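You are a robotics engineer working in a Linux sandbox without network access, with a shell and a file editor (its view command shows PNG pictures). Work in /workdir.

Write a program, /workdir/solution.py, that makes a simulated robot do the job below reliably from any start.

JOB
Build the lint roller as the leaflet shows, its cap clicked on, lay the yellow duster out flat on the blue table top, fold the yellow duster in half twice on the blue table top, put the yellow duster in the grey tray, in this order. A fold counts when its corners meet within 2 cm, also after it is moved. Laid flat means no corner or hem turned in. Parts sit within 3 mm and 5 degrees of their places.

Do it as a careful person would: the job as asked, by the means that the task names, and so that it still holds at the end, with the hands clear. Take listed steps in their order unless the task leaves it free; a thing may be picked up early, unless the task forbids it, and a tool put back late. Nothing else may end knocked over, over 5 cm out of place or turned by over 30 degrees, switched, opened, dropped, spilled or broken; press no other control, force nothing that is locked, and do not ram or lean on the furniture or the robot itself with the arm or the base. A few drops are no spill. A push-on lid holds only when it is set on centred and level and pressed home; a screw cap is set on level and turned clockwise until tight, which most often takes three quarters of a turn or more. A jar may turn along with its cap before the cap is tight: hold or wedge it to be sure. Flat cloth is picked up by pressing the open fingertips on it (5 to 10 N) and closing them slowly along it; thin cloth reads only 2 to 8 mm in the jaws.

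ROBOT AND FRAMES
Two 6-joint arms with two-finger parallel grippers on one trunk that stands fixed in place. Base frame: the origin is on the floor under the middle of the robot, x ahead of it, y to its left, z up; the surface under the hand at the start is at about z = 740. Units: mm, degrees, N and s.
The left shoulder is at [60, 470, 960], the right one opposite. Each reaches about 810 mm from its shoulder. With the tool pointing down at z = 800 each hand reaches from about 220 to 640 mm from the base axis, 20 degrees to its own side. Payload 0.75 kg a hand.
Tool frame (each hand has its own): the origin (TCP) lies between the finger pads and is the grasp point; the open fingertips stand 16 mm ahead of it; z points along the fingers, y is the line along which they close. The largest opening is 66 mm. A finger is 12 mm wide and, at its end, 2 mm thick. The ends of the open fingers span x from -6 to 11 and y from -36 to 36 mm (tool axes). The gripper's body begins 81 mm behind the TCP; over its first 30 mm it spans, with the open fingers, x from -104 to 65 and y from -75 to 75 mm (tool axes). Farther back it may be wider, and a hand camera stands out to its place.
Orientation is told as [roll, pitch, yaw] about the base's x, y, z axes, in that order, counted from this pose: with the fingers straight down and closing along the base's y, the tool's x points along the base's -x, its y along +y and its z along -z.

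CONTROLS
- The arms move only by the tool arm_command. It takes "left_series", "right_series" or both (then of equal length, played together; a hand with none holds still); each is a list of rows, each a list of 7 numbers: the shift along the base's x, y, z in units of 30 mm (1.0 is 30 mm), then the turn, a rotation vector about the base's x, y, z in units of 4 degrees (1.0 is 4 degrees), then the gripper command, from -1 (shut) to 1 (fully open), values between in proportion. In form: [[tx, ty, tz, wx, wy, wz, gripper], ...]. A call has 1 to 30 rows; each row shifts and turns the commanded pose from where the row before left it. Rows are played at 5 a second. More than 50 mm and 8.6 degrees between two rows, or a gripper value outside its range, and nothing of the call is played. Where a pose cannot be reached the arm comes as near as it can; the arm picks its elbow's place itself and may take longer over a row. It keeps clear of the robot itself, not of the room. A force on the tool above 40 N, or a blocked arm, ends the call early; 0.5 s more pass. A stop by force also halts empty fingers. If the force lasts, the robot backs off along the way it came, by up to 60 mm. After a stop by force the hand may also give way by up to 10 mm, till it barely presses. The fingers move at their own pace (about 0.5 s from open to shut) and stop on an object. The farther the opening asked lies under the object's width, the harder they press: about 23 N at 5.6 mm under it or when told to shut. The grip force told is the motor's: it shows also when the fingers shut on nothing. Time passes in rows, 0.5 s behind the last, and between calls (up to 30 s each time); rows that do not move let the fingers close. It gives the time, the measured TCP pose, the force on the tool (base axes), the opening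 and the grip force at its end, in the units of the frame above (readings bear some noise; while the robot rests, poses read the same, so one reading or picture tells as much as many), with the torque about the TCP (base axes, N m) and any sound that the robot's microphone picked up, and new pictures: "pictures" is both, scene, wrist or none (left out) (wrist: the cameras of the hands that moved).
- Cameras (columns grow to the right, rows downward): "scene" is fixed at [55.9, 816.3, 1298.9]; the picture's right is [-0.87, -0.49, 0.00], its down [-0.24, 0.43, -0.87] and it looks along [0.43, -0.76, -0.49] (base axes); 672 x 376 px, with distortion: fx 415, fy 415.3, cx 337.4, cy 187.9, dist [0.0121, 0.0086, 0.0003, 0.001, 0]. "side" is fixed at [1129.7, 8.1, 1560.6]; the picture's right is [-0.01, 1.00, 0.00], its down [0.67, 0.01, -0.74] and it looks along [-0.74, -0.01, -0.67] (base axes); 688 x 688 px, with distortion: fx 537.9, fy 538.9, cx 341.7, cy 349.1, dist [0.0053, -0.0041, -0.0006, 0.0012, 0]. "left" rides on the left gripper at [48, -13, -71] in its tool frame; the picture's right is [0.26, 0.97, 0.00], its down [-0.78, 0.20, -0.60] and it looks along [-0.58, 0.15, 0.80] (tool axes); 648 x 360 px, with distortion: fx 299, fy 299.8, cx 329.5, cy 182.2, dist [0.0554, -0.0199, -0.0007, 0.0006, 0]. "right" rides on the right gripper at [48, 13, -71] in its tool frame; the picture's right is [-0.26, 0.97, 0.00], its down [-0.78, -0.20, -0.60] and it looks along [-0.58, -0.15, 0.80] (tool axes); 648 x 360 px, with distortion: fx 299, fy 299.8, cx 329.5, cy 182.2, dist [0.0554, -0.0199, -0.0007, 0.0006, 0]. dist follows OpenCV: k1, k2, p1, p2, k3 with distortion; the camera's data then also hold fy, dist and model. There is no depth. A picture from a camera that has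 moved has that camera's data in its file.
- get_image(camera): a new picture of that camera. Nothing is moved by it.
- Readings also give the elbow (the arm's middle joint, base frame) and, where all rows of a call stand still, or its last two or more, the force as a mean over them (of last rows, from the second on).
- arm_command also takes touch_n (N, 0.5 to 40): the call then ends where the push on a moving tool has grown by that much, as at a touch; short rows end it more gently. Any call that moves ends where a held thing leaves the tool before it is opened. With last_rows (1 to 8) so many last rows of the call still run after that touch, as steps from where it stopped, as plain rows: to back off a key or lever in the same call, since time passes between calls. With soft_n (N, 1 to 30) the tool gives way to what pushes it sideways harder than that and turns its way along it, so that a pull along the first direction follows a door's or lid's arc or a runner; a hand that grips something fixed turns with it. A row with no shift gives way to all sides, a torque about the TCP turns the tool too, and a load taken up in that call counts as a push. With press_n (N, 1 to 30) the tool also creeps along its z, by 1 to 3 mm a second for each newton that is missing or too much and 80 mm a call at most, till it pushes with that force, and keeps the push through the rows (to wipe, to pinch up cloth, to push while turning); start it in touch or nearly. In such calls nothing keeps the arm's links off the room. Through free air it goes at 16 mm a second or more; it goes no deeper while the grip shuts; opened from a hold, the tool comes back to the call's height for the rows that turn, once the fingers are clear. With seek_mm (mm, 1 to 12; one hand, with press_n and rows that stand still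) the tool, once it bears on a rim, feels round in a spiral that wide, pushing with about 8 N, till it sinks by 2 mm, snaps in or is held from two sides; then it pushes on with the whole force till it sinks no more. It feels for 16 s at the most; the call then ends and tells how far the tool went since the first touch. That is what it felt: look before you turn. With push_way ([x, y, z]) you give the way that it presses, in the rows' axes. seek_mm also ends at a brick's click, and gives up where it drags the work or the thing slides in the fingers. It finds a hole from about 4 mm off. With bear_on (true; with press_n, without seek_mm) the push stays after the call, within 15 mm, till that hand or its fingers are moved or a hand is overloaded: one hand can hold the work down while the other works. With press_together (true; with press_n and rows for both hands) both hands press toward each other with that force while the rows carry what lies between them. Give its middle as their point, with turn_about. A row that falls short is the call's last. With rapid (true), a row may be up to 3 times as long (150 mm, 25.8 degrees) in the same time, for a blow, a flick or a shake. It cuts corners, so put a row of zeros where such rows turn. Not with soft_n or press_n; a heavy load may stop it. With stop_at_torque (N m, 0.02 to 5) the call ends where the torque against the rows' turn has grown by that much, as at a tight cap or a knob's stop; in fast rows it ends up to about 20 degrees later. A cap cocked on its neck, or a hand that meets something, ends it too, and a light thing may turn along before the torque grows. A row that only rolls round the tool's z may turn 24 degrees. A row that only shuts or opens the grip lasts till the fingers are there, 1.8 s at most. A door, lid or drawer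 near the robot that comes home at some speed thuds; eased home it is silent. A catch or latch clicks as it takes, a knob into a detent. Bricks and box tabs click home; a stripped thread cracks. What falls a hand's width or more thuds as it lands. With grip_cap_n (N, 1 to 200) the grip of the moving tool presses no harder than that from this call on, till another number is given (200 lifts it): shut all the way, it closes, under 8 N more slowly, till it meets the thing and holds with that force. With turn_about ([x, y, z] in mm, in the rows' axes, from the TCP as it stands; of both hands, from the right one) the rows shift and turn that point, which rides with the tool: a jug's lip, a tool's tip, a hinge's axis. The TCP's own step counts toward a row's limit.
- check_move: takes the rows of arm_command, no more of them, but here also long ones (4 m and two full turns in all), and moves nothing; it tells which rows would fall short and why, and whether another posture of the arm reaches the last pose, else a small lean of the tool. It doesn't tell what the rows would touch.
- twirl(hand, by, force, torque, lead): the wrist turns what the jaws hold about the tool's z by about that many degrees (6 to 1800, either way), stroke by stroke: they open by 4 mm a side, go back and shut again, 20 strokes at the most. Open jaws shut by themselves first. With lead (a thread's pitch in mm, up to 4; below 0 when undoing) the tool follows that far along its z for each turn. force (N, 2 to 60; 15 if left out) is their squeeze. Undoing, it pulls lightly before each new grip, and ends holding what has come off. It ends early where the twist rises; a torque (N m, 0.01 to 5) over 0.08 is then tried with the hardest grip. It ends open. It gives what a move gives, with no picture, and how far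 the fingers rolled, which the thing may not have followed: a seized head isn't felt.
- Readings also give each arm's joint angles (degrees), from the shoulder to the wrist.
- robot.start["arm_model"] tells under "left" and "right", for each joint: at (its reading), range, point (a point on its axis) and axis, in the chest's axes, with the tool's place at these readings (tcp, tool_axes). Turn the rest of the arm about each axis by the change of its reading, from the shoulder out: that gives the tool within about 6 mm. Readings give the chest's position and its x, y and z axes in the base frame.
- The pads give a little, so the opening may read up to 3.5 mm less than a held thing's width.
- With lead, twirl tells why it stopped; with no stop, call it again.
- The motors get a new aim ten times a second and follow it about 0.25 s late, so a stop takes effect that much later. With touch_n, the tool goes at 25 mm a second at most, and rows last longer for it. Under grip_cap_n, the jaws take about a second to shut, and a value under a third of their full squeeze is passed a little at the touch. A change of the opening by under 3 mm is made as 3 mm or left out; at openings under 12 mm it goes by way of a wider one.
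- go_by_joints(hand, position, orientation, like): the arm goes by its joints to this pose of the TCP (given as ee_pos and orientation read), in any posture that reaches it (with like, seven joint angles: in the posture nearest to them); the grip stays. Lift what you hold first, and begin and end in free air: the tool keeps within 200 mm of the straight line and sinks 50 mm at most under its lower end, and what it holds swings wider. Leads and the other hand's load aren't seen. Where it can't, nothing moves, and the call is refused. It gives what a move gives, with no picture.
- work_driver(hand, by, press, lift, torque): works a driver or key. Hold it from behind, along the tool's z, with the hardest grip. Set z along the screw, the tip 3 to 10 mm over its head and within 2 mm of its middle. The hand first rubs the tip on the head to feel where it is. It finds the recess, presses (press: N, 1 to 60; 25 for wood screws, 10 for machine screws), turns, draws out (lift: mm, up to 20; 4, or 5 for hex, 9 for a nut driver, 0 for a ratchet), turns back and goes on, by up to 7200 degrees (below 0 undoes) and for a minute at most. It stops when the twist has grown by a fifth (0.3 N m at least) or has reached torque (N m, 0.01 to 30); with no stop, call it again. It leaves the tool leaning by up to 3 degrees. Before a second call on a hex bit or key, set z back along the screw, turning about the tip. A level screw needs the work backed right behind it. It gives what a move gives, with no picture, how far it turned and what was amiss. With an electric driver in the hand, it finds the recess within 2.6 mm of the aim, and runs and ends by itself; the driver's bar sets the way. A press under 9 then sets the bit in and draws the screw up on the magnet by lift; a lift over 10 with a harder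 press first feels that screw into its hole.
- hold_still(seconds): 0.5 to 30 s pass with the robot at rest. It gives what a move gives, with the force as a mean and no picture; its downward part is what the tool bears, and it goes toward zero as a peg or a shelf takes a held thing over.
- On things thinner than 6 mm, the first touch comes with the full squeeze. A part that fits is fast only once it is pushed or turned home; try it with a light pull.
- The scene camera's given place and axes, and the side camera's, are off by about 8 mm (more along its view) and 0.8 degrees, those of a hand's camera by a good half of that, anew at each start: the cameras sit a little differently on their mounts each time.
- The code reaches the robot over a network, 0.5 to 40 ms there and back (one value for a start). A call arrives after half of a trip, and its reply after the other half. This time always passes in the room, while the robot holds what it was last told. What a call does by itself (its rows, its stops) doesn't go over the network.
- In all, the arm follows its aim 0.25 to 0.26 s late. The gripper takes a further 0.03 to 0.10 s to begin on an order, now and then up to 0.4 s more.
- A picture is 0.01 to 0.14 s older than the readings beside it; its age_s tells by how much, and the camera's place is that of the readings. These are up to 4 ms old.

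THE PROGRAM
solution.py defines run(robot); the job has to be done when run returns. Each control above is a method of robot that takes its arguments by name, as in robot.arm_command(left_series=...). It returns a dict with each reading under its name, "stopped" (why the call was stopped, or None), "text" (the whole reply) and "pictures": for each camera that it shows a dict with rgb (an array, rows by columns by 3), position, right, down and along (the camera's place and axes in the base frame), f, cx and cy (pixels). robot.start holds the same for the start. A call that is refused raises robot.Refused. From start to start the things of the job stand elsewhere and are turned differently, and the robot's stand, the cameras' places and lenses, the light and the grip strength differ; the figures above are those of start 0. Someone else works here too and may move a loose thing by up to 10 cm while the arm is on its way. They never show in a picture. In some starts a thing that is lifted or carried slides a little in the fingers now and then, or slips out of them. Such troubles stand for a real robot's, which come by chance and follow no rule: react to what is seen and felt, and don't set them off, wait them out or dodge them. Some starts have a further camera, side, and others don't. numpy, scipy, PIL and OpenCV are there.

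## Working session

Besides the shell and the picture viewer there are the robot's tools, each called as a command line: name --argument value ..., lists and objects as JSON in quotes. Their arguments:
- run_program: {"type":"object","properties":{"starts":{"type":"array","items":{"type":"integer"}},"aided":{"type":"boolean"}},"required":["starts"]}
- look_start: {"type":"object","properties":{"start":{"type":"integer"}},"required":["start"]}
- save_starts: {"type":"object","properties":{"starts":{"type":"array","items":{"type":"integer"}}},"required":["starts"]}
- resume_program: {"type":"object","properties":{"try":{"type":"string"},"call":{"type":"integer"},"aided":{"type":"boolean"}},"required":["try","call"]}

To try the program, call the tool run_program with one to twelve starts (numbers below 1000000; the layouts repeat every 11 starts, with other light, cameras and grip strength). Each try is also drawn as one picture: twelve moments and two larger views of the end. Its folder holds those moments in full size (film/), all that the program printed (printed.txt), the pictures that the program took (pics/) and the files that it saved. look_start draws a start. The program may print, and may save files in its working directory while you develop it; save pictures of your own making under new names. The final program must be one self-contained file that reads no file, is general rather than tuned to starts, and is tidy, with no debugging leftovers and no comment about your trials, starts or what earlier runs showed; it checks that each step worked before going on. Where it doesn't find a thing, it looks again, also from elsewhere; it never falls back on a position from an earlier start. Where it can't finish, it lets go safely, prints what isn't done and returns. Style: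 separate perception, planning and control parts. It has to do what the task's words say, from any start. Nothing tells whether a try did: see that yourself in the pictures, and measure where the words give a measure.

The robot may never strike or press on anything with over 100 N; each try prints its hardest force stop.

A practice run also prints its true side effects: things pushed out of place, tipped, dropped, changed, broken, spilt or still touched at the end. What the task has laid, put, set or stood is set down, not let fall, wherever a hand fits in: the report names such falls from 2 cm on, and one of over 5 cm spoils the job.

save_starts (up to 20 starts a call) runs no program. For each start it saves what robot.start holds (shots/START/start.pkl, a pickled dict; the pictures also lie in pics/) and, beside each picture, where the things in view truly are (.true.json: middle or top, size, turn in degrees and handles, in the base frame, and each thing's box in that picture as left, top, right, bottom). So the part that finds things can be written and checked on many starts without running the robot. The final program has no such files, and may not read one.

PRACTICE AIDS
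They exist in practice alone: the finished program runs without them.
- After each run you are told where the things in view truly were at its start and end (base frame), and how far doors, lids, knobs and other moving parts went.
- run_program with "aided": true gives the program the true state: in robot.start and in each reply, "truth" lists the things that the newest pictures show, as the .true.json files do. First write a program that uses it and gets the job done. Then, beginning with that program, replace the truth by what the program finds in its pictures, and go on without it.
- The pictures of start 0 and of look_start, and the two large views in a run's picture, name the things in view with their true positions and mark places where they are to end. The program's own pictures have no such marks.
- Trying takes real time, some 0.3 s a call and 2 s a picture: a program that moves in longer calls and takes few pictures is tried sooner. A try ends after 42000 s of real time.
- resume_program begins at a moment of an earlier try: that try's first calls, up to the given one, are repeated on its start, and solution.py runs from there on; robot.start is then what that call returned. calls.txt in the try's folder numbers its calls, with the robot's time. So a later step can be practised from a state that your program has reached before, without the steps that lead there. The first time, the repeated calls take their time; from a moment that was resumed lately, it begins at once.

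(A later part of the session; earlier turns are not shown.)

```bash
cd /workdir && cat src/j_folding.py
```

```text
# ======================================================================================
# The job: folding the duster and putting it away
# ======================================================================================

# A fold: the duster's length along the crease, how far within its edges the hands pinch,
# how much longer the leading half is taken, and the headings at which the crease may be laid.
Fold = namedtuple("Fold", "width margins lead angles")
FIRST_FOLD = Fold(CLOTH_SIZE, {"left": 12, "right": 12}, -4, (180, 172, 165, 158, 188, 195))
SECOND_FOLD = Fold(CLOTH_SIZE / 2, {"left": 32, "right": 38}, 0, (90, 80, 100))
# One fingertip is set down ahead of the other by a roll of this much.
ROLL = 6
# Each hand draws the cloth taut by this much.
STRETCH = 2


def look_at_rectangle(rig, centre, size, z=CLOTH_Z):
    """The corners of the duster, which has to lie near a place as a rectangle of a given length and width."""
    aheads = (-130, 0, 130) if size[0] > 200 else (-70, 70)
    cloth = look_over(rig, "right", [centre + [ahead, 0] for ahead in aheads], 15, z)
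    corners = cloth.corners()
    errors = np.sort(sides_of(corners))[::-1] - np.repeat(size, 2)
    c=duster(rig,tag=f'RECT {size} sides {sides_of(corners)} faults {np.array(rim_faults(cloth,corners))}'); note('GAPS',np.sort(norm(c[:,None]-c[None])[np.triu_indices(4,1)])) #D
    if errors.max() > 22 or errors.min() < -18:
        raise Setback("the duster doesn't lie as it should")
    return corners


def hover_over(rig, line, margins):
    """Look from just above at both ends of the duster's middle line. Returns the line as seen there, or None."""
    poses, ends = plan_crease(rig.scene, rig.arms, line), {}
    if poses is None:
        raise Setback("there is no room to pinch the duster's middle")
    for hand in HANDS:
        rig.travel(hand, backed_off(poses[hand], 42), opening=PINCH_OPENING)
        view, azimuth = rig.look(hand), line.inward(hand)
        edge = find_edge(view, line.end(hand), azimuth)
        middle = find_middle(view, line.end(hand), azimuth)
        note('hover',hand,edge,middle,'%.3f'%LAST[0]) #D
        if edge is None:
            return None
        ends[hand] = line.end(hand) + (edge + margins[hand]) * toward(azimuth) + (middle or 0) * toward(azimuth + 90)
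    return line_through(ends)


def pinch_middle(rig, line, fold):
    """Pinch up the middle line at both its ends, with the cloth taut between them.

    The crease comes to lie halfway between the fingertips. So one of them is set down first,
    and the opening is chosen to put the other as far from the red line on its other side.
    """
    lead = fold.lead / 2 * toward(line.angle + 90)
    poses = plan_crease(rig.scene, rig.arms, line._replace(centre=line.centre - lead))
    if poses is None:
        raise Setback("there is no room to pinch the duster's middle")
    places, paths = touch_down(rig, {hand: rolled(pose, ROLL) for hand, pose in poses.items()}, 10), {}
    for hand in HANDS:
        inward, across = line.inward(hand), toward(line.azimuth(hand) + 90)
        middle = find_middle(rig.look(hand, **PRESS), rig.tips(hand)[:2], inward)
        error = 0.0 if middle is None else np.clip((middle * toward(inward + 90) - lead) @ across, -8, 8)
        note('  open',hand,middle,'error %.1f'%error,'%.3f'%LAST[0],places[hand]-poses[hand].to_world(TIPS),rig.pose(hand).p-poses[hand].p,'lean %.0f'%lean_of(poses[hand])) #D
        places[hand] += at_height(error * across - STRETCH * toward(inward), 0)
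        shifted = rig.pose(hand).shifted(at_height(places[hand] - rig.tips(hand), 0))
        paths[hand] = min(rig.width(hand) + 2 * error, OPEN), [shifted] * 3 + [rolled(shifted, -ROLL * share) for share in (0.4, 0.8, 1)]
    rig.openings.update({hand: opening for hand, (opening, _) in paths.items()})
    rig.play({hand: path for hand, (_, path) in paths.items()}, 0, **PRESS)
    level(rig, places)
    for hand in HANDS: note('  level',hand,find_middle(rig.look(hand, **FIRM_PRESS), rig.tips(hand)[:2], line.inward(hand)),rig.width(hand),rig.tips(hand)) #D
    duster(rig,tag='pressed') #D
    gather(rig, HANDS, press=FIRM_PRESS)
    note('  shut',[rig.width(h) for h in HANDS],[rig.tips(h) for h in HANDS]) #D
    [rig.look(h) for h in HANDS]; duster(rig,tag='shut') #D
    check_hold(rig)


def fold_once(rig, fold, centre, along, then):
    """Lift the duster by its middle line, so that its halves hang together, and lay it down folded.

    Returns the middle of the folded duster and the way in which its fold faces.
    """
    for _ in range(3):
        corners = look_at_rectangle(rig, centre, (CLOTH_SIZE, fold.width))
        line = hover_over(rig, middle_line(corners.mean(0), side_along(corners, along), fold.margins), fold.margins)
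        if line is not None:
            break
        park(rig)
    else:
        raise Setback("the duster's edges don't show")
    laying = plan_laying(rig.scene, rig.arms, line.span, fold.width, fold.angles, then)
    note('crease',line.centre,round(line.angle),round(line.span),laying and (laying[0].centre,laying[0].angle,laying[2][1][0]),round(LAST[0])) #D
    if laying is None:
        raise Setback("there is no room to fold the duster")
    laid, way, steps = laying
    pinch_middle(rig, line, fold)
    line = line_between(rig)._replace(span=line.span - 2)
    line, (back, height) = line._replace(angle=laid.angle + wrap(line.angle - laid.angle)), steps[0]
    rig.lead(line.stops(way, [(0, 60), (0, height)]), 15)
    check_hold(rig)
    duster(rig,tag=f'lifted {[rig.width(h) for h in HANDS]}') #D
    rig.lead(swing(line, laid._replace(centre=laid.centre + back * way), height), 20, rest=3)
    duster(rig,tag='turned') #D
    rig.lead(laid.stops(way, steps[1:]), 15)
    duster(rig,tag='folded') #D
    check_hold(rig)
    release(rig, HANDS, 20)
    park(rig)
    return laid.centre - FOLD_TRAIL * way, way


def scoop(rig, centre, way):
    """Hang the folded duster from the right hand by its last fold, which faces a given way."""
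    for _ in range(4):
        corners = look_at_rectangle(rig, centre, (CLOTH_SIZE / 2,) * 2, CLOTH_Z + 6)
        ends = corners[np.argsort(corners @ way)[2:]]
        inward = max((toward(heading(ends[1] - ends[0]) + turn) for turn in (90, -90)), key=lambda v: -v @ way)
        pose = plan_scoop(rig.scene, rig.arms["right"], ends.mean(0), inward)
        if pose is None:
            break
        rig.travel("right", pose.shifted(50 * UP), opening=PINCH_OPENING)
        rig.look('right') #D
        touch_down(rig, {"right": pose}, 16)
        rig.look('right',**PRESS); a=rig.tips('right') #D
        gather(rig, ["right"], PINCH_OPENING / 2 * inward)
        place = rig.tips("right")[:2]
        rig.look('right') #D
        rig.shift("right", 20 * UP, pace=8)
        rig.look('right'); note('scoop',ends.mean(0),a,place,'w',rig.width('right')) #D
        if 2.5 < rig.width("right") < 6.5:
            azimuth = heading(inward) - 90
            rig.lead({"right": [stop(*(place + by * inward), z, azimuth) for by, z in ((25, 830), (90, 945))]}, 20)
            check_hold(rig, ["right"])
            return
        release(rig, ["right"], 20)
    raise Setback("the folded duster can't be picked up")


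def lay_packet(rig, place, way, steps):
    """Lay the hanging, folded duster down along steps that end with the fingertips at a place."""
    stops = plan_trailing(rig.arms["right"], place, way, steps)
    rig.lead({"right": stops[:1]}, 20, rest=2)
    duster(rig,tag='hangs') #D
    rig.lead({"right": stops[1:]}, 15)
    check_hold(rig, ["right"])
    release(rig, ["right"], 20)
    return place - (CLOTH_SIZE / 4 - FLAP) * way


def fold_twice(rig, centre):
    """Returns the middle of the folded duster and the way in which its last fold faces."""
    def can_fold(scene, line, way):
        return all(plan_crease(scene, rig.arms, middle_line(line.centre - FOLD_TRAIL * way + miss, -SECOND_FOLD.width * way,
                                                            SECOND_FOLD.margins)) for miss in product((-9, 9), repeat=2))

    def can_scoop(scene, line, way):
        return all(plan_scoop(scene, rig.arms["right"], line.centre + by * way, -way) for by in (0, 35))

    centre, way = fold_once(rig, FIRST_FOLD, centre, toward(90), can_fold)
    checkpoint(rig,'fold1'); note(centre,way) #D
    centre, way = fold_once(rig, SECOND_FOLD, centre, -way, can_scoop)
    checkpoint(rig,'fold2'); note(centre,way) #D
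    # Laying crimps the lowest layer; hung up by its fold once more, the duster falls even.
    scoop(rig, centre, way)
    place = np.array([plan_ground(rig.scene).near + 115, rig.scene.tray.p[1] + TRAY_SIZE / 2 + 85])
    return lay_packet(rig, place, toward(-90), ramp(260)), toward(-90)


def put_in_tray(rig, centre, way):
    """Draw the folded duster over the tray's wall, which holds its hems back until its fold is down."""
    locate_tray(rig)
    checkpoint(rig,'relaid'); note(centre,way) #D
    scoop(rig, centre, way)
    tray = rig.scene.tray
    way = -tray.R[:2, 1]
    place = tray.p[:2] + (CLOTH_SIZE / 4 - FLAP + 17) * way
    lay_packet(rig, place, way, [(-290, 205), (-265, 175), (-145, 120), (-25, 60), (0, 28)])
    corners = look_at_rectangle(rig, tray.p[:2], (CLOTH_SIZE / 2,) * 2, TRAY_FLOOR + 8)
    note('INTRAY',corners-tray.p[:2]) #D
    if not rig.scene.in_tray(corners, 0):
        raise Setback("the duster doesn't lie within the tray")


# ======================================================================================
# The job as a whole
# ======================================================================================

STEPS = ("build the lint roller", "lay the duster out flat", "fold the duster twice", "put the duster in the tray")


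def do_job(rig):
    """Does the job, and yields from time to time how many of its steps stand done."""
    survey(rig)
    checkpoint(rig,'survey') #D
    build_roller(rig)
    for _ in range(8):
        yield 1
        try:
            budget() #D
            locate_tray(rig)
            centre = Spreading(rig).run()
            checkpoint(rig,'flat'); note(centre) #D
            yield 2
            packet = fold_twice(rig, centre)
            yield 3
            put_in_tray(rig, *packet)
            yield 4
            return
        except Setback as setback:
            print(f"Spreading the duster anew: {setback}.")
            clear_hands(rig)
    raise Failure("the duster keeps going astray")


def run(robot):
    rig, done = Rig(robot), 0
    try:
        for done in do_job(rig):
            continue
    except (Failure, Setback, robot.Refused) as reason:
        print(f"Giving up: {reason}. Not done: {'; '.join(STEPS[done:])}.")
    if rig.held[BUILDER] is not None:
        let_go(rig)
    clear_hands(rig)
```

```bash
cd /workdir && cat src/i_*.py
```

```text
# ======================================================================================
# The job: handling the duster
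# ======================================================================================

PRESS = {"press_n": 8, "push_way": [0.0, 0.0, -1.0]}
FIRM_PRESS = {**PRESS, "press_n": 14}
# While they press, the fingertips creep away from the shoulder by about this much for each newton.
CREEP = 0.55
# What the jaws read on a pleat lies below this for one layer of cloth, and above it for two.
ONE_LAYER = 3.1


def stop(x, y, z, azimuth=0.0, lean=0.0):
    return Pose(np.array([x, y, z], float), tool_axes(azimuth, lean))


def gaze(rig, hand, targets, distance, azimuth):
    """Views of those points of the table that the hand can look at."""
    views = []
    for target in targets:
        pose = plan_gaze(rig.scene, rig.arms[hand], target, distance, azimuth)
        if pose is None: note('no gaze',hand,target) #D
        if pose is not None:
            rig.travel(hand, pose, opening=OPEN)
            views.append(rig.look(hand))
            views[-1].mask(rig.scene.blocks())
    return views


def look_over(rig, hand, targets, azimuth, z=CLOTH_Z):
    """The duster's silhouette, from views of the targets or else of the whole table."""
    views = gaze(rig, hand, targets, 400, azimuth)
    cloth = Silhouette(views, *CLOTH_AREA, 2.0, z)
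    if cloth.area < 3000:
        views += gaze(rig, hand, [(x, -SIDES[hand] * y) for y in (0, 350) for x in (260, 400, 540)], 400, azimuth)
        cloth = Silhouette(views, *CLOTH_AREA, 2.0, z)
    show(cloth,'over') #D
    if cloth.area < 3000:
        raise Setback("the duster isn't in sight")
    return cloth


def holds_cloth(rig, hand):
    return rig.openings[hand] == SHUT and rig.width(hand) > 0.8


def check_hold(rig, hands=HANDS):
    if not all(holds_cloth(rig, hand) for hand in hands):
        note('LOST',[rig.width(h) for h in hands]) #D
        raise Setback("the duster has slipped out of the fingers")


def line_between(rig):
    return line_through({hand: rig.tips(hand) for hand in HANDS})


def creep(rig, hand, press):
    """How far a press on the table drives a hand's fingertips away from its shoulder."""
    return at_height(CREEP * press["press_n"] * toward(rig.arms[hand].outward(rig.tips(hand))), 0)


def touch_down(rig, poses, rise=8):
    """Bring the open fingertips from just above down on the cloth; from the given rise on, they feel their way.

    Returns the places over which they began to feel.
    """
    poses = {hand: pose.shifted(rise * UP - creep(rig, hand, PRESS) / 2) for hand, pose in poses.items()}
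    for more in (16, 4):
        rig.move_all({hand: pose.shifted(more * UP) for hand, pose in poses.items()}, 8, rest=0)
    for hand, pose in poses.items():
        rig.settle(hand, pose, 1.5, 3)
    places = {hand: rig.tips(hand) for hand in poses}
    rig.grip(poses, PINCH_OPENING, 8 + rise // 4, grip_cap_n=200, **PRESS)
    return places


def rolled(pose, by):
    """A pose turned about the level line that runs between its fingertips."""
    return tips_at(pose.to_world(TIPS), rot(by * unit(np.cross(pose.R[:, 1], UP))) @ pose.R)


def level(rig, places):
    """Press firmly at given places, and roll the hands until both their fingertips bear.

    A fingertip that only touches moves just the top layer.
    """
    rig.play({hand: [rig.pose(hand).shifted(creep(rig, hand, PRESS) - creep(rig, hand, FIRM_PRESS))] for hand in places},
             4, **FIRM_PRESS)
    steps = dict.fromkeys(places, 0.0)
    log={h:[] for h in places} #D
    for _ in range(10):
        paths = {}
        for hand, place in places.items():
            torque, last = rig.torque(hand) @ unit(np.cross(rig.pose(hand).R[:, 1], UP)), steps[hand]
            miss, roll = at_height(place - rig.tips(hand), 0), 0.0
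            log[hand].append(f'{np.degrees(np.arcsin(rig.pose(hand).R[2,1])):.1f}:{torque*100:.0f}:{norm(miss):.0f}') #D
            if abs(torque) > (0.14 if abs(last) != 0.2 else 0.25):
                roll = steps[hand] = np.sign(torque) * (max(abs(last) / 2, 0.2) if last * torque < 0 else abs(last) or 0.8)
            if roll or norm(miss) > 3:
                paths[hand] = [rolled(rig.pose(hand), roll).shifted(0.7 * miss * (norm(miss) > 2))]
        if not paths:
            break
        rig.play(dict.fromkeys(places, []) | paths, 2, **FIRM_PRESS)
    for h,l in log.items(): note('level',h,' '.join(l)) #D


def gather(rig, hands, shift=(0, 0), press=PRESS):
    """Close the pressing fingertips along the cloth while the hands shift, and take the press off them."""
    shares = np.linspace(0, 1, 13)[1:]
    paths = {hand: [rig.pose(hand).shifted(share * at_height(shift, 0)) for share in shares] for hand in hands}
    stopped = rig.play(paths, 0, SHUT, gradually=True, **press)
    rig.grip(hands, SHUT, 4 if stopped else 2)
    note('  gathered',[rig.width(h) for h in hands],[rig.tips(h) for h in hands]) #D
    rig.move_all({hand: rig.pose(hand).shifted(22 * UP + (not stopped) * creep(rig, hand, press)) for hand in hands},
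                 7, rest=0)


def pinch(rig, hand, pose):
    """Pinch up a pleat of cloth. Returns whether the fingers hold it."""
    rig.travel(hand, pose.shifted(45 * UP), opening=PINCH_OPENING)
    touch_down(rig, {hand: pose})
    a=rig.pose(hand); f=rig.force(hand)[2] #D
    gather(rig, [hand])
    note('pinch',hand,pose.to_world(TIPS)[:2],'az',round(wrap(heading(pose.R[:,1])-90)),'lean',round(lean_of(pose)),a.p-pose.p,'F',f,'w',rig.width(hand)) #D
    return holds_cloth(rig, hand)


def take_tip(rig, hand, tip, way, azimuths=None):
    """Look closely at a tip of the duster that points a given way, and pinch it."""
    arm = rig.arms[hand]
    outward = arm.outward(tip)
    for attempt in range(3):
        targets = [tip - 20 * way + ahead * toward(outward) for ahead in (-35, 35)]
        near = Silhouette(gaze(rig, hand, targets, 240, outward), tip - 120, tip + 120, 1.0)
        rim = near.rim[near.sure & (norm(near.rim - tip) < 60)]
        if not len(rim):
            show(near,'nothing') #D
            break
        tip = rim[(rim @ way).argmax()]
        pose = plan_pinch(rig.scene, arm, near, tip - 10 * attempt * way,
                          outward + np.arange(-110, 111, 10) if azimuths is None else azimuths)
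        show(near,'near',[tip]+([] if pose is None else [pose.to_world(TIPS+[0,y,0])[:2] for y in (-23,23)])) #D
        if pose is None:
            break
        if pinch(rig, hand, pose):
            return
    note('take_tip failed',hand) #D
    raise Setback("a tip of the duster can't be pinched")


def release(rig, hands, opening=PINCH_OPENING):
    """Open the fingers slowly and draw them off the cloth."""
    rig.grip(hands, opening, 1 + int(opening / 6.5), gradually=True)
    rig.move_all({hand: backed_off(rig.pose(hand), 80) for hand in hands}, 12)


def bring_to_height(rig, hands, height):
    rig.lead({hand: [Pose(at_height(rig.tips(hand), TABLE_Z + height), rig.pose(hand).R)] for hand in hands}, 15)


def clear_hands(rig):
    """Set down what the hands still hold of the duster, and take them out of the way."""
    holding_hands = [hand for hand in HANDS if holds_cloth(rig, hand)]
    if holding_hands:
        bring_to_height(rig, holding_hands, 45)
        release(rig, holding_hands)
    park(rig, sorted(HANDS, key=lambda hand: -rig.tips(hand)[2]))


def tauten(rig, most):
    """Move the hands apart until the cloth pulls at them. Returns the span at which it is just straight."""
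    pulls = []
    while line_between(rig).span < most:
        along = at_height(toward(line_between(rig).angle), 0)
        rig.play({hand: [rig.pose(hand).shifted(4 * side * along)] for hand, side in SIDES.items()}, 0)
        check_hold(rig)
        pulls.append((rig.force("right") - rig.force("left")) @ along / 2)
        if len(pulls) > 2 and pulls[-1] > min(pulls[1:]) + 3 or len(pulls) > 60:
            break
    note('  pulls',round(line_between(rig).span),np.array(pulls[-12:])) #D
    return line_between(rig).span - 6


# ======================================================================================
# The job: spreading the duster
# ======================================================================================

class Spreading:
    """Brings the duster from a heap to lie flat.

    The tail of a cloth that was hung up and then drawn out along the table is one of its corners,
    and the hem across from one that is held straight hangs free. So each grip leads to a better one.
    """

    def __init__(self, rig):
        self.rig = rig
        self.near, self.middle = plan_ground(rig.scene)
        self.by_hem = False

    def both(self, *places):
        """Lead both hands through places: how far from the near side, at which height, how far apart."""
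        def stop_for(side, x, z, span):
            turn, lean = (90, leans_apart(span)[0]) if self.by_hem else (25, 0)
            return stop(self.near + x, self.middle + side * span / 2, TABLE_Z + z, -side * turn, lean)

        places = np.vstack([places[:1]] + [np.linspace(a, b, 4)[1:] for a, b in zip(places, places[1:])])
        stops = {hand: [stop_for(side, *place) for place in places] for hand, side in SIDES.items()}
        stops["left"] = [given_room(self.rig.scene, self.rig.arms["left"], place, np.array([0, -1, 0]))
                         for place in stops["left"]]
        self.rig.lead(stops)
        check_hold(self.rig)

    def hang_up(self):
        """Lift the duster clear of the table and straighten it between the hands. Returns their span."""
        rig, span = self.rig, np.clip(line_between(self.rig).span - 15, 210, 290 if self.by_hem else 230)
        bring_to_height(rig, HANDS, 140)
        self.both((150, 280, span), (150, 390, span))
        span=tauten(rig, 375); duster(rig,tag=f'taut {span:.0f}'); return span #D
        return tauten(rig, 375)

    def look(self, *aheads):
        return look_over(self.rig, "right", [(self.near + ahead, self.middle - 20) for ahead in aheads], 15)

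    def take_heap(self):
        """Take the duster by the right hand at the first of its tips that can be pinched."""
        for turn in (0, 60, -60, 130, -130):
            heap = self.look(70, 210, 350)
            way = toward(self.rig.arms["right"].outward(heap.centre()) + 180 + turn)
            try:
                return take_tip(self.rig, "right", heap.tip(way), way)
            except Setback:
                continue
        raise Setback("the duster can't be picked up")

    def draw_out(self):
        """Draw the duster out to the right by the right hand, and give its tail to the left hand."""
        rig, x, y = self.rig, self.near + 110, max(self.middle, -90)
        bring_to_height(rig, ["right"], 210)
        rig.lead({"right": [stop(x, y, 1130, 50), stop(x, y + 90, 1240, 55)]}, 35, rest=4)
        duster(rig,tag='hang') #D
        rig.lead({"right": [stop(x, y + 150, 1205, 55), stop(x, y + 60, 1060, 50), stop(x, y - 100, 920, 45),
                            stop(x, y - 270, 830, 45)]})
        duster(rig,tag='drawn') #D
        check_hold(rig, ["right"])
        strip = look_over(rig, "left", [(x, y + 160), (x, y + 20)], -80)
        hold = rig.tips("right")[:2]
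        tail = strip.rim[norm(strip.rim - hold).argmax()]
        take_tip(rig, "left", tail, unit(tail - hold))

    def take_tail(self, span):
        """Draw the duster out toward the robot and give its tail to the right hand."""
        slack = np.clip(span - 60, 220, 280)
        self.both((350, 375, span), (320, 290, span), (195, 135, span), (90, 60, slack), (34, 18, slack))
        duster(self.rig,tag='toward') #D
        release(self.rig, ["right"])
        take_tip(self.rig, "right", self.look(170, 310).tip(toward(-10)), toward(-10))
        self.by_hem = False

    def lay_free_hem(self, span):
        """Lay the lower part of the duster out on the near side, and let go of it."""
        self.both((-5, 355, span), (10, 335, span), (110, 295, span), (190, 262, span), (290, 165, span),
                  (280, 100, 250), (260, 22, 250))
        duster(self.rig,tag='away') #D
        release(self.rig, HANDS)
        park(self.rig, ["left"])

    def take_hem(self, cloth):
        """Take the duster's two near corners."""
        tips = {hand: cloth.tip(toward(180 - 45 * side)) for hand, side in SIDES.items()}
        line = line_through(tips)
        note('hem',*tips.values(),round(line.span)) #D
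        if line.span < 200:
            raise Setback("the duster's hem doesn't lie open")
        for hand in HANDS[::-1]:
            take_tip(self.rig, hand, tips[hand], toward(line.angle + 90 - 45 * SIDES[hand]),
                     line.inward(hand) + (np.arange(-30, 31, 10) if line.span < 300 else np.zeros(1)))
        self.by_hem = True

    def lay_flat(self, span):
        """Lay the duster out toward the robot, and smooth the pleats out of the corners that were held."""
        rig = self.rig
        self.both((400, 345, span), (392, 322, span), (340, 285, span), (215, 140, span), (120, 58, span), (56, 14, span))
        duster(rig,tag='laid') #D
        rig.grip(HANDS, SHUT, 8, **PRESS)
        rig.move_all({hand: rig.pose(hand).shifted([-PINCH_OPENING / 2 - 2, 0, 0]) for hand in HANDS}, 2.5,
                     rest=0, opening=PINCH_OPENING + 4, gradually=True, **PRESS)
        rig.move_all({hand: rig.pose(hand).shifted(80 * UP) for hand in HANDS}, 10)
        park(rig, ["left"])

    def is_flat(self, cloth):
        corners = cloth.corners()
        cut, stray = rim_faults(cloth, corners)
        duster(self.rig,tag=f'FLAT? sides {sides_of(corners)} cut {cut:.1f} stray {stray:.1f} area {cloth.area/350**2:.3f}') #D
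        return np.abs(sides_of(corners) - CLOTH_SIZE - 3).max() < 13 and cut < 12 and stray < 9

    def run(self):
        """Returns the middle of the flat duster."""
        self.take_heap()
        self.draw_out()
        self.take_tail(self.hang_up())
        fresh = False
        for _ in range(9):
            span = self.hang_up()
            budget() #D
            if span > 355:
                self.take_tail(span)
                fresh = False
            elif fresh and span > 312 and max(map(self.rig.width, HANDS)) < ONE_LAYER + 0.6:
                self.lay_flat(span)
                cloth = self.look(40, 175, 310)
                if self.is_flat(cloth):
                    return cloth.centre()
                self.take_hem(cloth)
                fresh = False
            else:
                self.lay_free_hem(span)
                self.take_hem(self.look(80, 210))
                fresh = True
        raise Setback("the duster doesn't come to lie flat")
```

```bash
cd /workdir && cat src/e_planning.py
```

```text
# ======================================================================================
# Planning: room to move, routes and grasps
# ======================================================================================

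def box_points(*spans, pitch=9.0):
    """Points on the faces of a box."""
    axes = [np.linspace(a, b, int(np.ceil((b - a) / pitch)) + 1) for a, b in spans]
    points = np.stack(np.meshgrid(*axes), -1).reshape(-1, 3)
    return points[np.any((points == points.min(0)) | (points == points.max(0)), 1)]


GRIPPER_POINTS = np.vstack([box_points(*spans) for spans in GRIPPER_BOXES])


def finger_points(opening):
    rings = [np.stack([block, (block + block[[2, 3, 0, 1, 6, 7, 4, 5]]) / 2]) for block in finger_blocks(opening)]
    return np.vstack([np.linspace(ring[:, :4], ring[:, 4:], 6).reshape(-1, 3) for ring in rings])


def housing_points(arm):
    """The gripper without its fingers, in the tool frame."""
    return np.vstack([GRIPPER_POINTS, box_points((43, 66), (-11, 11), (-95, -73)) + [0, 13 * arm.side, 0]])


def body_points(body):
    return body.pose.to_world([at_height(radius * toward(angle), z)
                               for radius, bottom, top, _ in SHAPES[body.name].prisms
                               for z in np.linspace(bottom, top, int((top - bottom) / 10) + 2)
                               for angle in range(0, 360, 20)])


def distance_to(body, points):
    local = body.pose.to_local(points)
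    from_axis, distances = norm(local[:, :2]), []
    for radius, bottom, top, _ in SHAPES[body.name].prisms:
        gaps = np.column_stack([from_axis - radius, np.maximum(bottom - local[:, 2], local[:, 2] - top)])
        distances.append(norm(np.maximum(gaps, 0)) + np.minimum(gaps.max(1), 0))
    return np.min(distances, 0)


class Scene:
    """What is known to stand on the table, and where the arms are."""

    def __init__(self):
        self.bodies = {}
        self.leaflet = self.tray = self.front = None
        self.arms = {}

    def blocks(self):
        """The corners of convex blocks round the standing parts and the leaflet."""
        blocks = [body_points(body) for body in self.bodies.values()]
        if self.leaflet is not None:
            depth, width, height = LEAFLET_SIZE
            blocks.append(self.leaflet.to_world(np.vstack([
                np.linspace([x, -width / 2, z], [x, width / 2, z], 12) for x, z in ((0, 0), (depth, 0), (depth, height))])))
        return blocks

    def distance(self, points, skip=()):
        """How far each point is from the nearest obstacle other than the table."""
        x, _, z = points.T
        distances = [np.maximum.reduce([x - 177, z - 835, 780 - z])]
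        distances += [distance_to(body, points) for name, body in self.bodies.items() if name not in skip]
        if self.leaflet is not None:
            x, y, z = self.leaflet.to_local(points).T
            cos, sin = toward(LEAFLET_LEAN)
            distances.append(np.maximum.reduce([z * sin - x * cos, x - LEAFLET_SIZE[0],
                                                np.abs(y) - LEAFLET_SIZE[1] / 2, z - LEAFLET_SIZE[2]]))
        if self.tray is not None and "tray" not in skip:
            x, y, z = self.tray.to_local(points).T
            distances.append(np.maximum(np.maximum(np.abs(x), np.abs(y)) - TRAY_SIZE / 2, z))
        return np.min(distances, 0)

    def in_tray(self, points, margin):
        """Whether all points lie within the tray's outline, and by a margin."""
        local = self.tray.to_local([at_height(point, TRAY_RIM) for point in points])
        return np.abs(local).max() < TRAY_SIZE / 2 - margin

    def room(self, arm, pose, points, skip=()):
        """The least room around the arm at a pose; points are the hand's, in the tool frame."""
        elbow, wrist, _ = arm.links(arm.joints(pose))
        points, forearm = pose.to_world(points), np.linspace(elbow, wrist, 12)
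        rooms = [self.distance(points, skip).min(), points[:, 2].min() - TABLE_Z + 20,
                 self.distance(forearm, skip).min() - 40]
        for hand, capsules in self.arms.items():
            for a, b, radius in capsules if hand != arm.hand else ():
                rooms += [distance_to_segment(points[::4], a, b).min() - radius,
                          distance_to_segment(forearm, a, b).min() - radius - 45]
        return min(rooms)


def hand_points(arm, opening, held=None):
    """Points all over the hand and the body that it holds, in the tool frame."""
    return np.vstack([housing_points(arm), finger_points(opening)] + ([body_points(held)] if held else []))


def straight(start, goal, pace=38.0, turn=6.2):
    """The poses along the straight way to a goal, one for each row."""
    step = start.step_to(goal)
    count = int(np.ceil(max(norm(step[:3]) / pace, norm(step[3:]) / turn, 1e-3)))
    return [between(start, goal, share) for share in np.arange(1, count + 1) / count]


def by_joints(arm, start, goal, pace=40.0):
    """The poses along an even turn of all joints to a goal, one for each row."""
    first, last = arm.joints(start), arm.joints(goal)
    fine = [arm.pose(q) for q in np.linspace(first, last, 9)]
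    steps = np.array([a.step_to(b) for a, b in zip(fine, fine[1:])])
    count = int(np.ceil(8 * max(norm(steps[:, :3]).max() / pace, norm(steps[:, 3:]).max() / 6.2, 1e-3)))
    return [arm.pose(q) for q in np.linspace(first, last, count + 1)[1:]]


def raised(arm, pose, z):
    """A pose straight above the given one, at the height z or as near to it as the arm gets."""
    for height in np.arange(z, pose.p[2], -15.0):
        higher = Pose(at_height(pose.p, height), pose.R)
        if arm.leeway(higher) > 0:
            return higher
    return pose


def plan_route(scene, arm, start, goal, points, pace=40.0):
    """The lowest way between two poses that keeps clear of things, or else the clearest one."""
    wanted = min(30, *(scene.room(arm, pose, points) - 3 for pose in (start, goal)))
    best = -np.inf, None
    for z in (0, 860, 920, 980, 1030, 1080, 1130):
        first, last = raised(arm, start, z), raised(arm, goal, z)
        middle = by_joints(arm, first, last, pace)
        path = (straight(start, first, pace) if first is not start else []) + middle
        path += straight(last, goal, pace) if last is not goal else []
        checked = [start] + path
        checked += [between(a, b, 0.5) for a, b in zip(checked, path)]
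        room = min(scene.room(arm, pose, points) for pose in checked)
        room = min(room - wanted, *(scene.room(arm, pose, points) - 25 for pose in middle[2:-2]), np.inf)
        if room >= 0:
            return path
        best = max(best, (room, path), key=lambda pair: pair[0])
    return best[1]


# How a part is held: the tool's point that its axis runs through, that point's height on the
# part, the part's width there, the most that the fingers may press, and the leans to choose from.
Hold = namedtuple("Hold", "point height width squeeze leans")
HOLDS = {
    "ring": Hold((4, 0, 11), 7.5, 32.0, 200, (36, 42, 48)),
    "drum": Hold((2, 0, 4), 36.0, 35.5, 200, (30, 36, 44, 24)),
    "roll": Hold((2, 0, 4), 36.0, 47.0, 6, (33, 38, 45)),
    "cap": Hold((4, 0, 11), 12.0, 21.0, 200, (28, 36, 44, 20)),
    "cover": Hold((2, 0, 6), 40.0, 54.4, 12, (38, 44, 50)),
}
# The heights on the stand at which a part's foot clears everything, meets its guide and is seated,
# what guides it, and the tilt at which a sleeve is hooked over that guide.
Seat = namedtuple("Seat", "clear entry home guide tilt")
SEATS = {
    "ring": Seat(213.4, 213.4, 101.2, "handle", 0),
    "drum": Seat(213.4, 213.4, 113.2, "handle", 0),
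    "roll": Seat(213.4, 201.2, 101.2, "drum", 12),
    "cap": Seat(213.4, 213.4, 201.8, "handle", 0),
    "cover": Seat(220.0, 204.5, 101.2, "roll", 0),
}
BACK_OFF = 75.0
HOVER = 25.0


def holding(body, azimuth, lean):
    """The tool's pose that holds an upright part."""
    hold, axes = HOLDS[body.name], tool_axes(azimuth, lean)
    return Pose(body.pose.p + hold.height * UP - axes @ hold.point, axes)


def carrying(held, place, azimuth):
    """The tool's pose that brings a held body to a place, with the fingers toward the azimuth."""
    axes = TOOL_DOWN @ turn_between(held.pose.R[:, 2], -UP)
    axes = turn_between(UP, place.R[:, 2]) @ rot([0, 0, azimuth + 90 - heading(axes[:, 1])]) @ axes
    return Pose(place.p - axes @ held.pose.p, axes)


def backed_off(pose, by=BACK_OFF):
    return pose.shifted(-by * pose.R[:, 2])


def on_stand(scene, height):
    return scene.bodies["stand"].pose.nudged([0, 0, height, 0, 0, 0])


def rate(scene, arm, poses, touched):
    """How well a row of poses suits the open hand, apart from the things it works on; below zero it doesn't."""
    leeway = min(arm.leeway(pose) for pose in poses)
    if leeway < 0:
        return leeway - 100
    points = hand_points(arm, OPEN)
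    room = min(scene.room(arm, pose, points, touched) for pose in poses) - 4
    if room < 0:
        return room
    return 18 + min(room, 16) + 0.3 * min(leeway, 15) - 0.1 * abs(arm.joints(poses[0])[5])


def plan_placing(scene, arm, held):
    """The rating of the best azimuth at which to lower a held part onto the stand, and that azimuth."""
    seat, options = SEATS[held.name], []
    built = ("stand", *PARTS[:PARTS.index(held.name)])
    for azimuth in range(-70, 31, 10):
        first, last = (carrying(held, on_stand(scene, height), azimuth) for height in (seat.clear + HOVER, seat.home))
        rating = rate(scene, arm, [last, backed_off(last), between(first, last, 0.5), first], built)
        options.append((rating - 0.1 * abs(azimuth + 15) * (rating > 0), azimuth))
    return max(options)


def plan_watching(scene, arm, azimuth):
    """A pose from which the other hand's camera sees across a hand that works at the stand toward the azimuth."""
    options, points = [], hand_points(arm, OPEN)
    for across, distance, lean in product(azimuth + np.arange(60, 121, 10), range(170, 330, 30), (45, 35)):
        place = scene.bodies["stand"].pose.p[:2] - distance * toward(across)
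        pose = Pose(at_height(place, 980 + 0.02 * distance * (45 - lean)), tool_axes(across, lean))
        lack = min(arm.leeway(pose) - 4, 0) + min(scene.room(arm, pose, points) - 30, 0)
        options.append((10 * lack - abs(across - azimuth - 90) - 0.3 * distance, pose))
    return max(options, key=lambda option: option[0])[1]


def plan_grasp(scene, arm, body):
    """The rating of the best pose in which to take a standing part to the stand, and that pose."""
    options, leans = [], HOLDS[body.name].leans
    for lean in leans:
        placing, _ = plan_placing(scene, arm, Body(body.name, holding(body, 0, lean).inverse() @ body.pose))
        for azimuth in np.arange(-136, 137, 8) + arm.outward(body.pose.p):
            grasp = holding(body, azimuth, lean)
            poses = [grasp, backed_off(grasp, BACK_OFF / 2), backed_off(grasp), grasp.shifted(70 * UP),
                     grasp.shifted(140 * UP)]
            rating = rate(scene, arm, poses, [body.name]) + 5 * min(placing, 0)
            options.append((rating - 0.3 * abs(lean - leans[0]) * (rating > 0), grasp))
    return max(options, key=lambda option: option[0])


# ======================================================================================
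# Planning: looking at, pinching and leading the duster
# ======================================================================================

# The fingers hide most of a hand camera's picture; its clear band lies this far ahead of the tool's z.
BAND = 17
PINCH_OPENING = 44.0
LEANS = (0, 6, -6, 12, -12, 18, -18, 24, -24, 28, 32, 36, 40, 45)
SIDES = {"left": 1, "right": -1}


def plan_gaze(scene, arm, target, distance, azimuth):
    """A pose whose camera has a point of the table in its clear band, from as straight above as it can."""
    options, points = [], hand_points(arm, OPEN)
    for slant, turn in product(range(0, 61, 5), (0, -25, 25, -50, 50)):
        axes = tool_axes(azimuth + turn, slant - BAND)
        camera = at_height(target, TABLE_Z) - distance * tool_axes(azimuth + turn, slant)[:, 2]
        options.append((slant + 0.6 * abs(turn), Pose(camera - axes @ arm.mount.p, axes)))
    for _, pose in sorted(options, key=lambda option: option[0]):
        if arm.at_ease(pose) and arm.leeway(pose) > 3 and scene.room(arm, pose, points) > 25:
            return pose
    return None


def suits(scene, arm, pose):
    """Whether the hand can come down to a pose on the table with its fingers open for a pinch."""
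    skip = ["tray"] if scene.in_tray([pose.to_world(TIPS)], 50) else []
    poses = pose, pose.shifted(40 * UP)
    return (all(arm.at_ease(pose) and arm.leeway(pose) > 3 for pose in poses)
            and all(scene.room(arm, pose, hand_points(arm, PINCH_OPENING), skip) > 6 for pose in poses))


def plan_stance(scene, arm, place, azimuth, leans=LEANS):
    """The tool's pose with the first of the leans at which both fingertips can stand at a place, or None."""
    poses = (tips_at(at_height(place, TABLE_Z), tool_axes(azimuth, lean)) for lean in leans)
    return next((pose for pose in poses if suits(scene, arm, pose)), None)


def lean_of(pose):
    return np.degrees(np.arccos(np.clip(-pose.R[2, 2], -1, 1)))


def plan_pinch(scene, arm, silhouette, tip, azimuths):
    """The tool's pose that pinches the cloth as near to a tip of it as there is room for, or None.

    Both fingertips are to stand on the cloth; where it is narrow, they may stand astride of it.
    """
    offsets = np.moveaxis(np.mgrid[-70:71:2.0, -70:71:2.0], 0, -1).reshape(-1, 2)
    costs = []
    for azimuth in azimuths:
        feet = np.array([x * toward(azimuth) + y * (PINCH_OPENING / 2 + 1) * toward(azimuth + 90)
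                         for y in (0, -1, 1) for x in (-4, 4)])
        depths = silhouette.inside(tip + offsets[:, None] + feet)
        margin, astride = depths.min(1), np.where(depths[:, :2].min(1) > 5, 50, np.inf)
        costs.append(norm(offsets) + np.where(margin < 2, astride, 4 * np.maximum(6 - margin, 0)))
    turns = np.abs(np.subtract.outer(azimuths, azimuths))
    costs = np.array(costs) + 0.03 * np.abs(azimuths - np.mean(azimuths))[:, None]
    best_cost, best = np.inf, None
    for _ in range(150):
        turn, spot = np.unravel_index(costs.argmin(), costs.shape)
        if costs[turn, spot] >= best_cost:
            break
        pose = plan_stance(scene, arm, tip + offsets[spot], azimuths[turn])
        if pose is not None and costs[turn, spot] + 0.25 * lean_of(pose) < best_cost:
            best_cost, best = costs[turn, spot] + 0.25 * lean_of(pose), pose
        costs[np.ix_(turns[turn] < 15, norm(offsets - offsets[spot]) < 5)] = np.inf
    return best


def within_reach(arm, point, axes):
    """The tool's pose with its tips at a point, tipped outward from the axes no more than the reach asks."""
    side = at_height(toward(arm.outward(point) - 90), 0)
    low, high = 0.0, 85 - lean_of(Pose(point, axes))
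    if arm.at_ease(tips_at(point, axes)):
        return tips_at(point, axes)
    for _ in range(9):
        tilt = (low + high) / 2
        low, high = (low, tilt) if arm.at_ease(tips_at(point, rot(tilt * side) @ axes)) else (tilt, high)
    return tips_at(point, rot(high * side) @ axes)


def given_room(scene, arm, stop, way):
    """A stop of the shut fingers, moved along a way by as little as keeps the hand clear of the things on the table."""
    scene, points = copy(scene), hand_points(arm, 4)
    scene.arms = {}
    return max((stop.shifted(by * way) for by in range(0, 61, 10)),
               key=lambda moved: min(scene.room(arm, within_reach(arm, *moved), points), 18) - 0.05 * norm(moved.p - stop.p))


def plan_lead(arms, starts, stops, pace):
    """Paths on which the hands' tips go in step from stop to stop; a stop is a pose of the tips."""
    fine = {hand: [starts[hand]] for hand in stops}
    lasts = {hand: Pose(starts[hand].to_world(TIPS), starts[hand].R) for hand in stops}
    for goals in zip(*stops.values()):
        goals = dict(zip(stops, goals))
        count = max(len(straight(lasts[hand], goals[hand], 4, 1)) for hand in stops)
        for hand, share in product(stops, np.arange(1, count + 1) / count):
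            fine[hand].append(within_reach(arms[hand], *between(lasts[hand], goals[hand], share)))
        lasts = goals
    steps = np.array([[a.step_to(b) for a, b in zip(path, path[1:])] for path in fine.values()])
    rows = np.r_[0, np.cumsum(np.maximum(norm(steps[..., :3]) / pace, norm(steps[..., 3:]) / 5.5).max(0))]
    picked = np.interp(np.linspace(0, rows[-1], int(rows[-1]) + 2)[1:], rows, np.arange(len(rows)))
    return {hand: [between(path[int(k)], path[int(np.ceil(k))], k % 1) for k in picked] for hand, path in fine.items()}


# The free square of the table: the x of its near side and the y of its middle.
Ground = namedtuple("Ground", "near middle")


def plan_ground(scene):
    """The square beside the tray that leaves the most room to the tray and to the other things."""
    near, first = max(scene.front + 20, 226), scene.tray.p[1] + (TRAY_SIZE + CLOTH_SIZE) / 2
    square = box_points((near, near + CLOTH_SIZE), (-CLOTH_SIZE / 2, CLOTH_SIZE / 2), (CLOTH_Z, CLOTH_Z))

    def crowding(gap):
        others = scene.distance(square + [0, first + gap, 0], ["tray"]).min()
        return (40 - gap) ** 2 + (40 - np.clip(others, 0, 40)) ** 2

    return Ground(near, first + min(range(12, 39, 2), key=crowding))


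class Line(namedtuple("Line", "centre angle span")):
    """A level line between the hands: its middle, its heading from the right hand to the left, and its length."""

    def end(self, hand):
        return self.centre + SIDES[hand] * self.span / 2 * toward(self.angle)

    def inward(self, hand):
        return self.angle + 90 * (1 + SIDES[hand])

    def azimuth(self, hand):
        """On a long line both hands face to the right, so that they can turn far; on a short one they stand back to back."""
        return self.inward(hand) - 180 if self.span < CLOTH_SIZE / 2 else self.inward("left")

    def leans(self):
        """Pairs of leans for the left and the right hand that keep them apart, the best first."""
        if self.span < CLOTH_SIZE / 2:
            return [(-12 - more, -12 + more) for more in (0, 4, -4, 8, -8, 12, -12, 16, 20)]
        return sorted(product(LEANS, repeat=2), key=norm)

    def stops(self, way, steps):
        """For both hands, a stop for each step: a shift along the way and a height over the table."""
        return {hand: [Pose(at_height(self.end(hand) + shift * way, TABLE_Z + height), tool_axes(self.azimuth(hand), lean))
                       for shift, height in steps] for hand, lean in zip(HANDS, self.leans()[0])}


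def leans_apart(span):
    """The leans that keep two hands apart that face each other over a span."""
    return [lean for lean in LEANS if toward(lean) @ [115, -112] < span / 2 - 32] or LEANS[-1:]


def line_through(ends):
    left, right = (ends[hand][:2] for hand in HANDS)
    return Line((left + right) / 2, heading(left - right), norm(left - right))


def swing(start, goal, height):
    """The stops on which the hands go level from one line to another, keeping their distance."""
    lines = [Line(*(a + share * (b - a) for a, b in zip(start, goal))) for share in np.linspace(0, 1, 9)[1:]]
    return {hand: [line.stops(toward(0), [(0, height)])[hand][0] for line in lines] for hand in HANDS}


def ramp(length):
    """The steps along which a duster that hangs from its fold is laid down.

    On the nearly level stretch its hems trail on the table, which turns back any corner that got tucked under.
    """
    return [(-length - 5, 200), (-length, 180), (-0.75 * length, 148), (-63 - 0.2 * length, 138), (0, 25)]


# How far the middle of the folded duster then lies behind the hands.
FOLD_TRAIL = CLOTH_SIZE / 4 - PINCH_OPENING / 2
# The folded duster is carried by a flap of this width along its last fold.
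FLAP = 30.0


def ease_of(scene, arms, stops):
    """How well both hands get through their stops: the least of their room and leeway, and their arms' distance."""
    worst = np.inf
    for places in zip(*stops.values()):
        poses = {hand: within_reach(arms[hand], *place) for hand, place in zip(stops, places)}
        scene.arms = {hand: arms[hand].capsules(pose) for hand, pose in poses.items()}
        for (hand, pose), place in zip(poses.items(), places):
            arm, tipped = arms[hand], norm(rotvec(pose.R @ place.R.T))
            worst = min(worst, scene.room(arm, pose, hand_points(arm, 10)[::3]) - 8, 2 * arm.leeway(pose) - 6, 60 - tipped)
    return worst


def plan_laying(scene, arms, span, width, angles, then):
    """How to lay down a duster of a width that hangs from a fold between the hands.

    Gives the fold's last place, the way to it and the ramp's steps; then tells whether the next step can follow.
    """
    scene, ground, options = copy(scene), plan_ground(scene), []
    for angle, length, x, y in product(angles, (260, 230, 200), range(70, 260, 10), range(-120, 121, 12)):
        way, centre = toward(angle + 90), np.array([ground.near + x, ground.middle + y])
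        line = Line(centre + FOLD_TRAIL * way, angle, span)
        cloth = centre + np.array([a * way + b * width / 2 * toward(angle)
                                   for a in (66 - length, -90, 0, 90) for b in np.linspace(-1, 1, 7)])
        gap = min(scene.distance(np.insert(cloth, 2, CLOTH_Z, 1)).min(), cloth[:, 0].min() - scene.front + 15)
        strain = sum(max(norm(line.end(hand) - back * way - arms[hand].shoulder[:2]) - reach, 0) ** 2
                     for hand in HANDS for back, reach in ((0, 600), (length, 660)))
        if gap > 10:
            options.append((strain / 400 + max(30 - gap, 0) ** 2 / 8 + 0.4 * (260 - length) + 0.3 * abs(angle - angles[0])
                            + 0.03 * norm(centre - [ground.near + 110, -40]), line, way, ramp(length)))
    best, tried = (-np.inf, None), []
    for _, line, way, steps in sorted(options, key=lambda option: option[0]):
        scene.arms = {}
        if not any(norm(line.centre - old) < 8 for old in tried) and then(scene, line, way):
            ease = ease_of(scene, arms, line.stops(way, steps[1:]))
            best = max(best, (ease, (line, way, steps)), key=lambda pair: pair[0])
            tried.append(line.centre)
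        if best[0] > 0 or len(tried) > 60:
            break
    LAST[0]=max(best[0],-999) #D
    return best[1]


def plan_crease(scene, arms, line):
    """The poses in which both hands can pinch the ends of a line, or None."""
    scene = copy(scene)
    scene.arms = {}

    @cache
    def stance(hand, lean):
        return plan_stance(scene, arms[hand], line.end(hand), line.azimuth(hand), [lean])

    return next(({hand: stance(hand, lean) for hand, lean in zip(HANDS, leans)} for leans in line.leans()
                 if all(map(stance, HANDS, leans))), None)


def middle_line(centre, side, margins):
    """The line between the hands that pinch a duster along a side, which points to the left hand, within its edges."""
    return line_through({hand: centre + SIDES[hand] * (side / 2 - margins[hand] * unit(side)) for hand in HANDS})


def plan_scoop(scene, arm, fold, inward):
    """The tool's pose with one fingertip on the folded duster and the other, lower, outside its fold; or None."""
    azimuth = heading(inward) - 90
    pose = tips_at(at_height(fold + (FLAP - PINCH_OPENING / 2) * inward, TABLE_Z),
                   rot(7 * at_height(toward(azimuth), 0)) @ tool_axes(azimuth, 0))
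    return pose if suits(scene, arm, pose) else None


def plan_trailing(arm, place, way, steps):
    """One hand's stops for steps along a way to a place; the fingers trail as much as the reach asks."""
    azimuth, stops = heading(way) + 90, []
    for shift, height in steps:
        point = at_height(place + shift * way, TABLE_Z + height)
        choices = [rot(tilt * at_height(toward(azimuth), 0)) @ tool_axes(azimuth, 0) for tilt in range(0, 46, 3)]
        stops.append(Pose(point, next((axes for axes in choices if arm.at_ease(tips_at(point, axes))), choices[-1])))
    return stops
```

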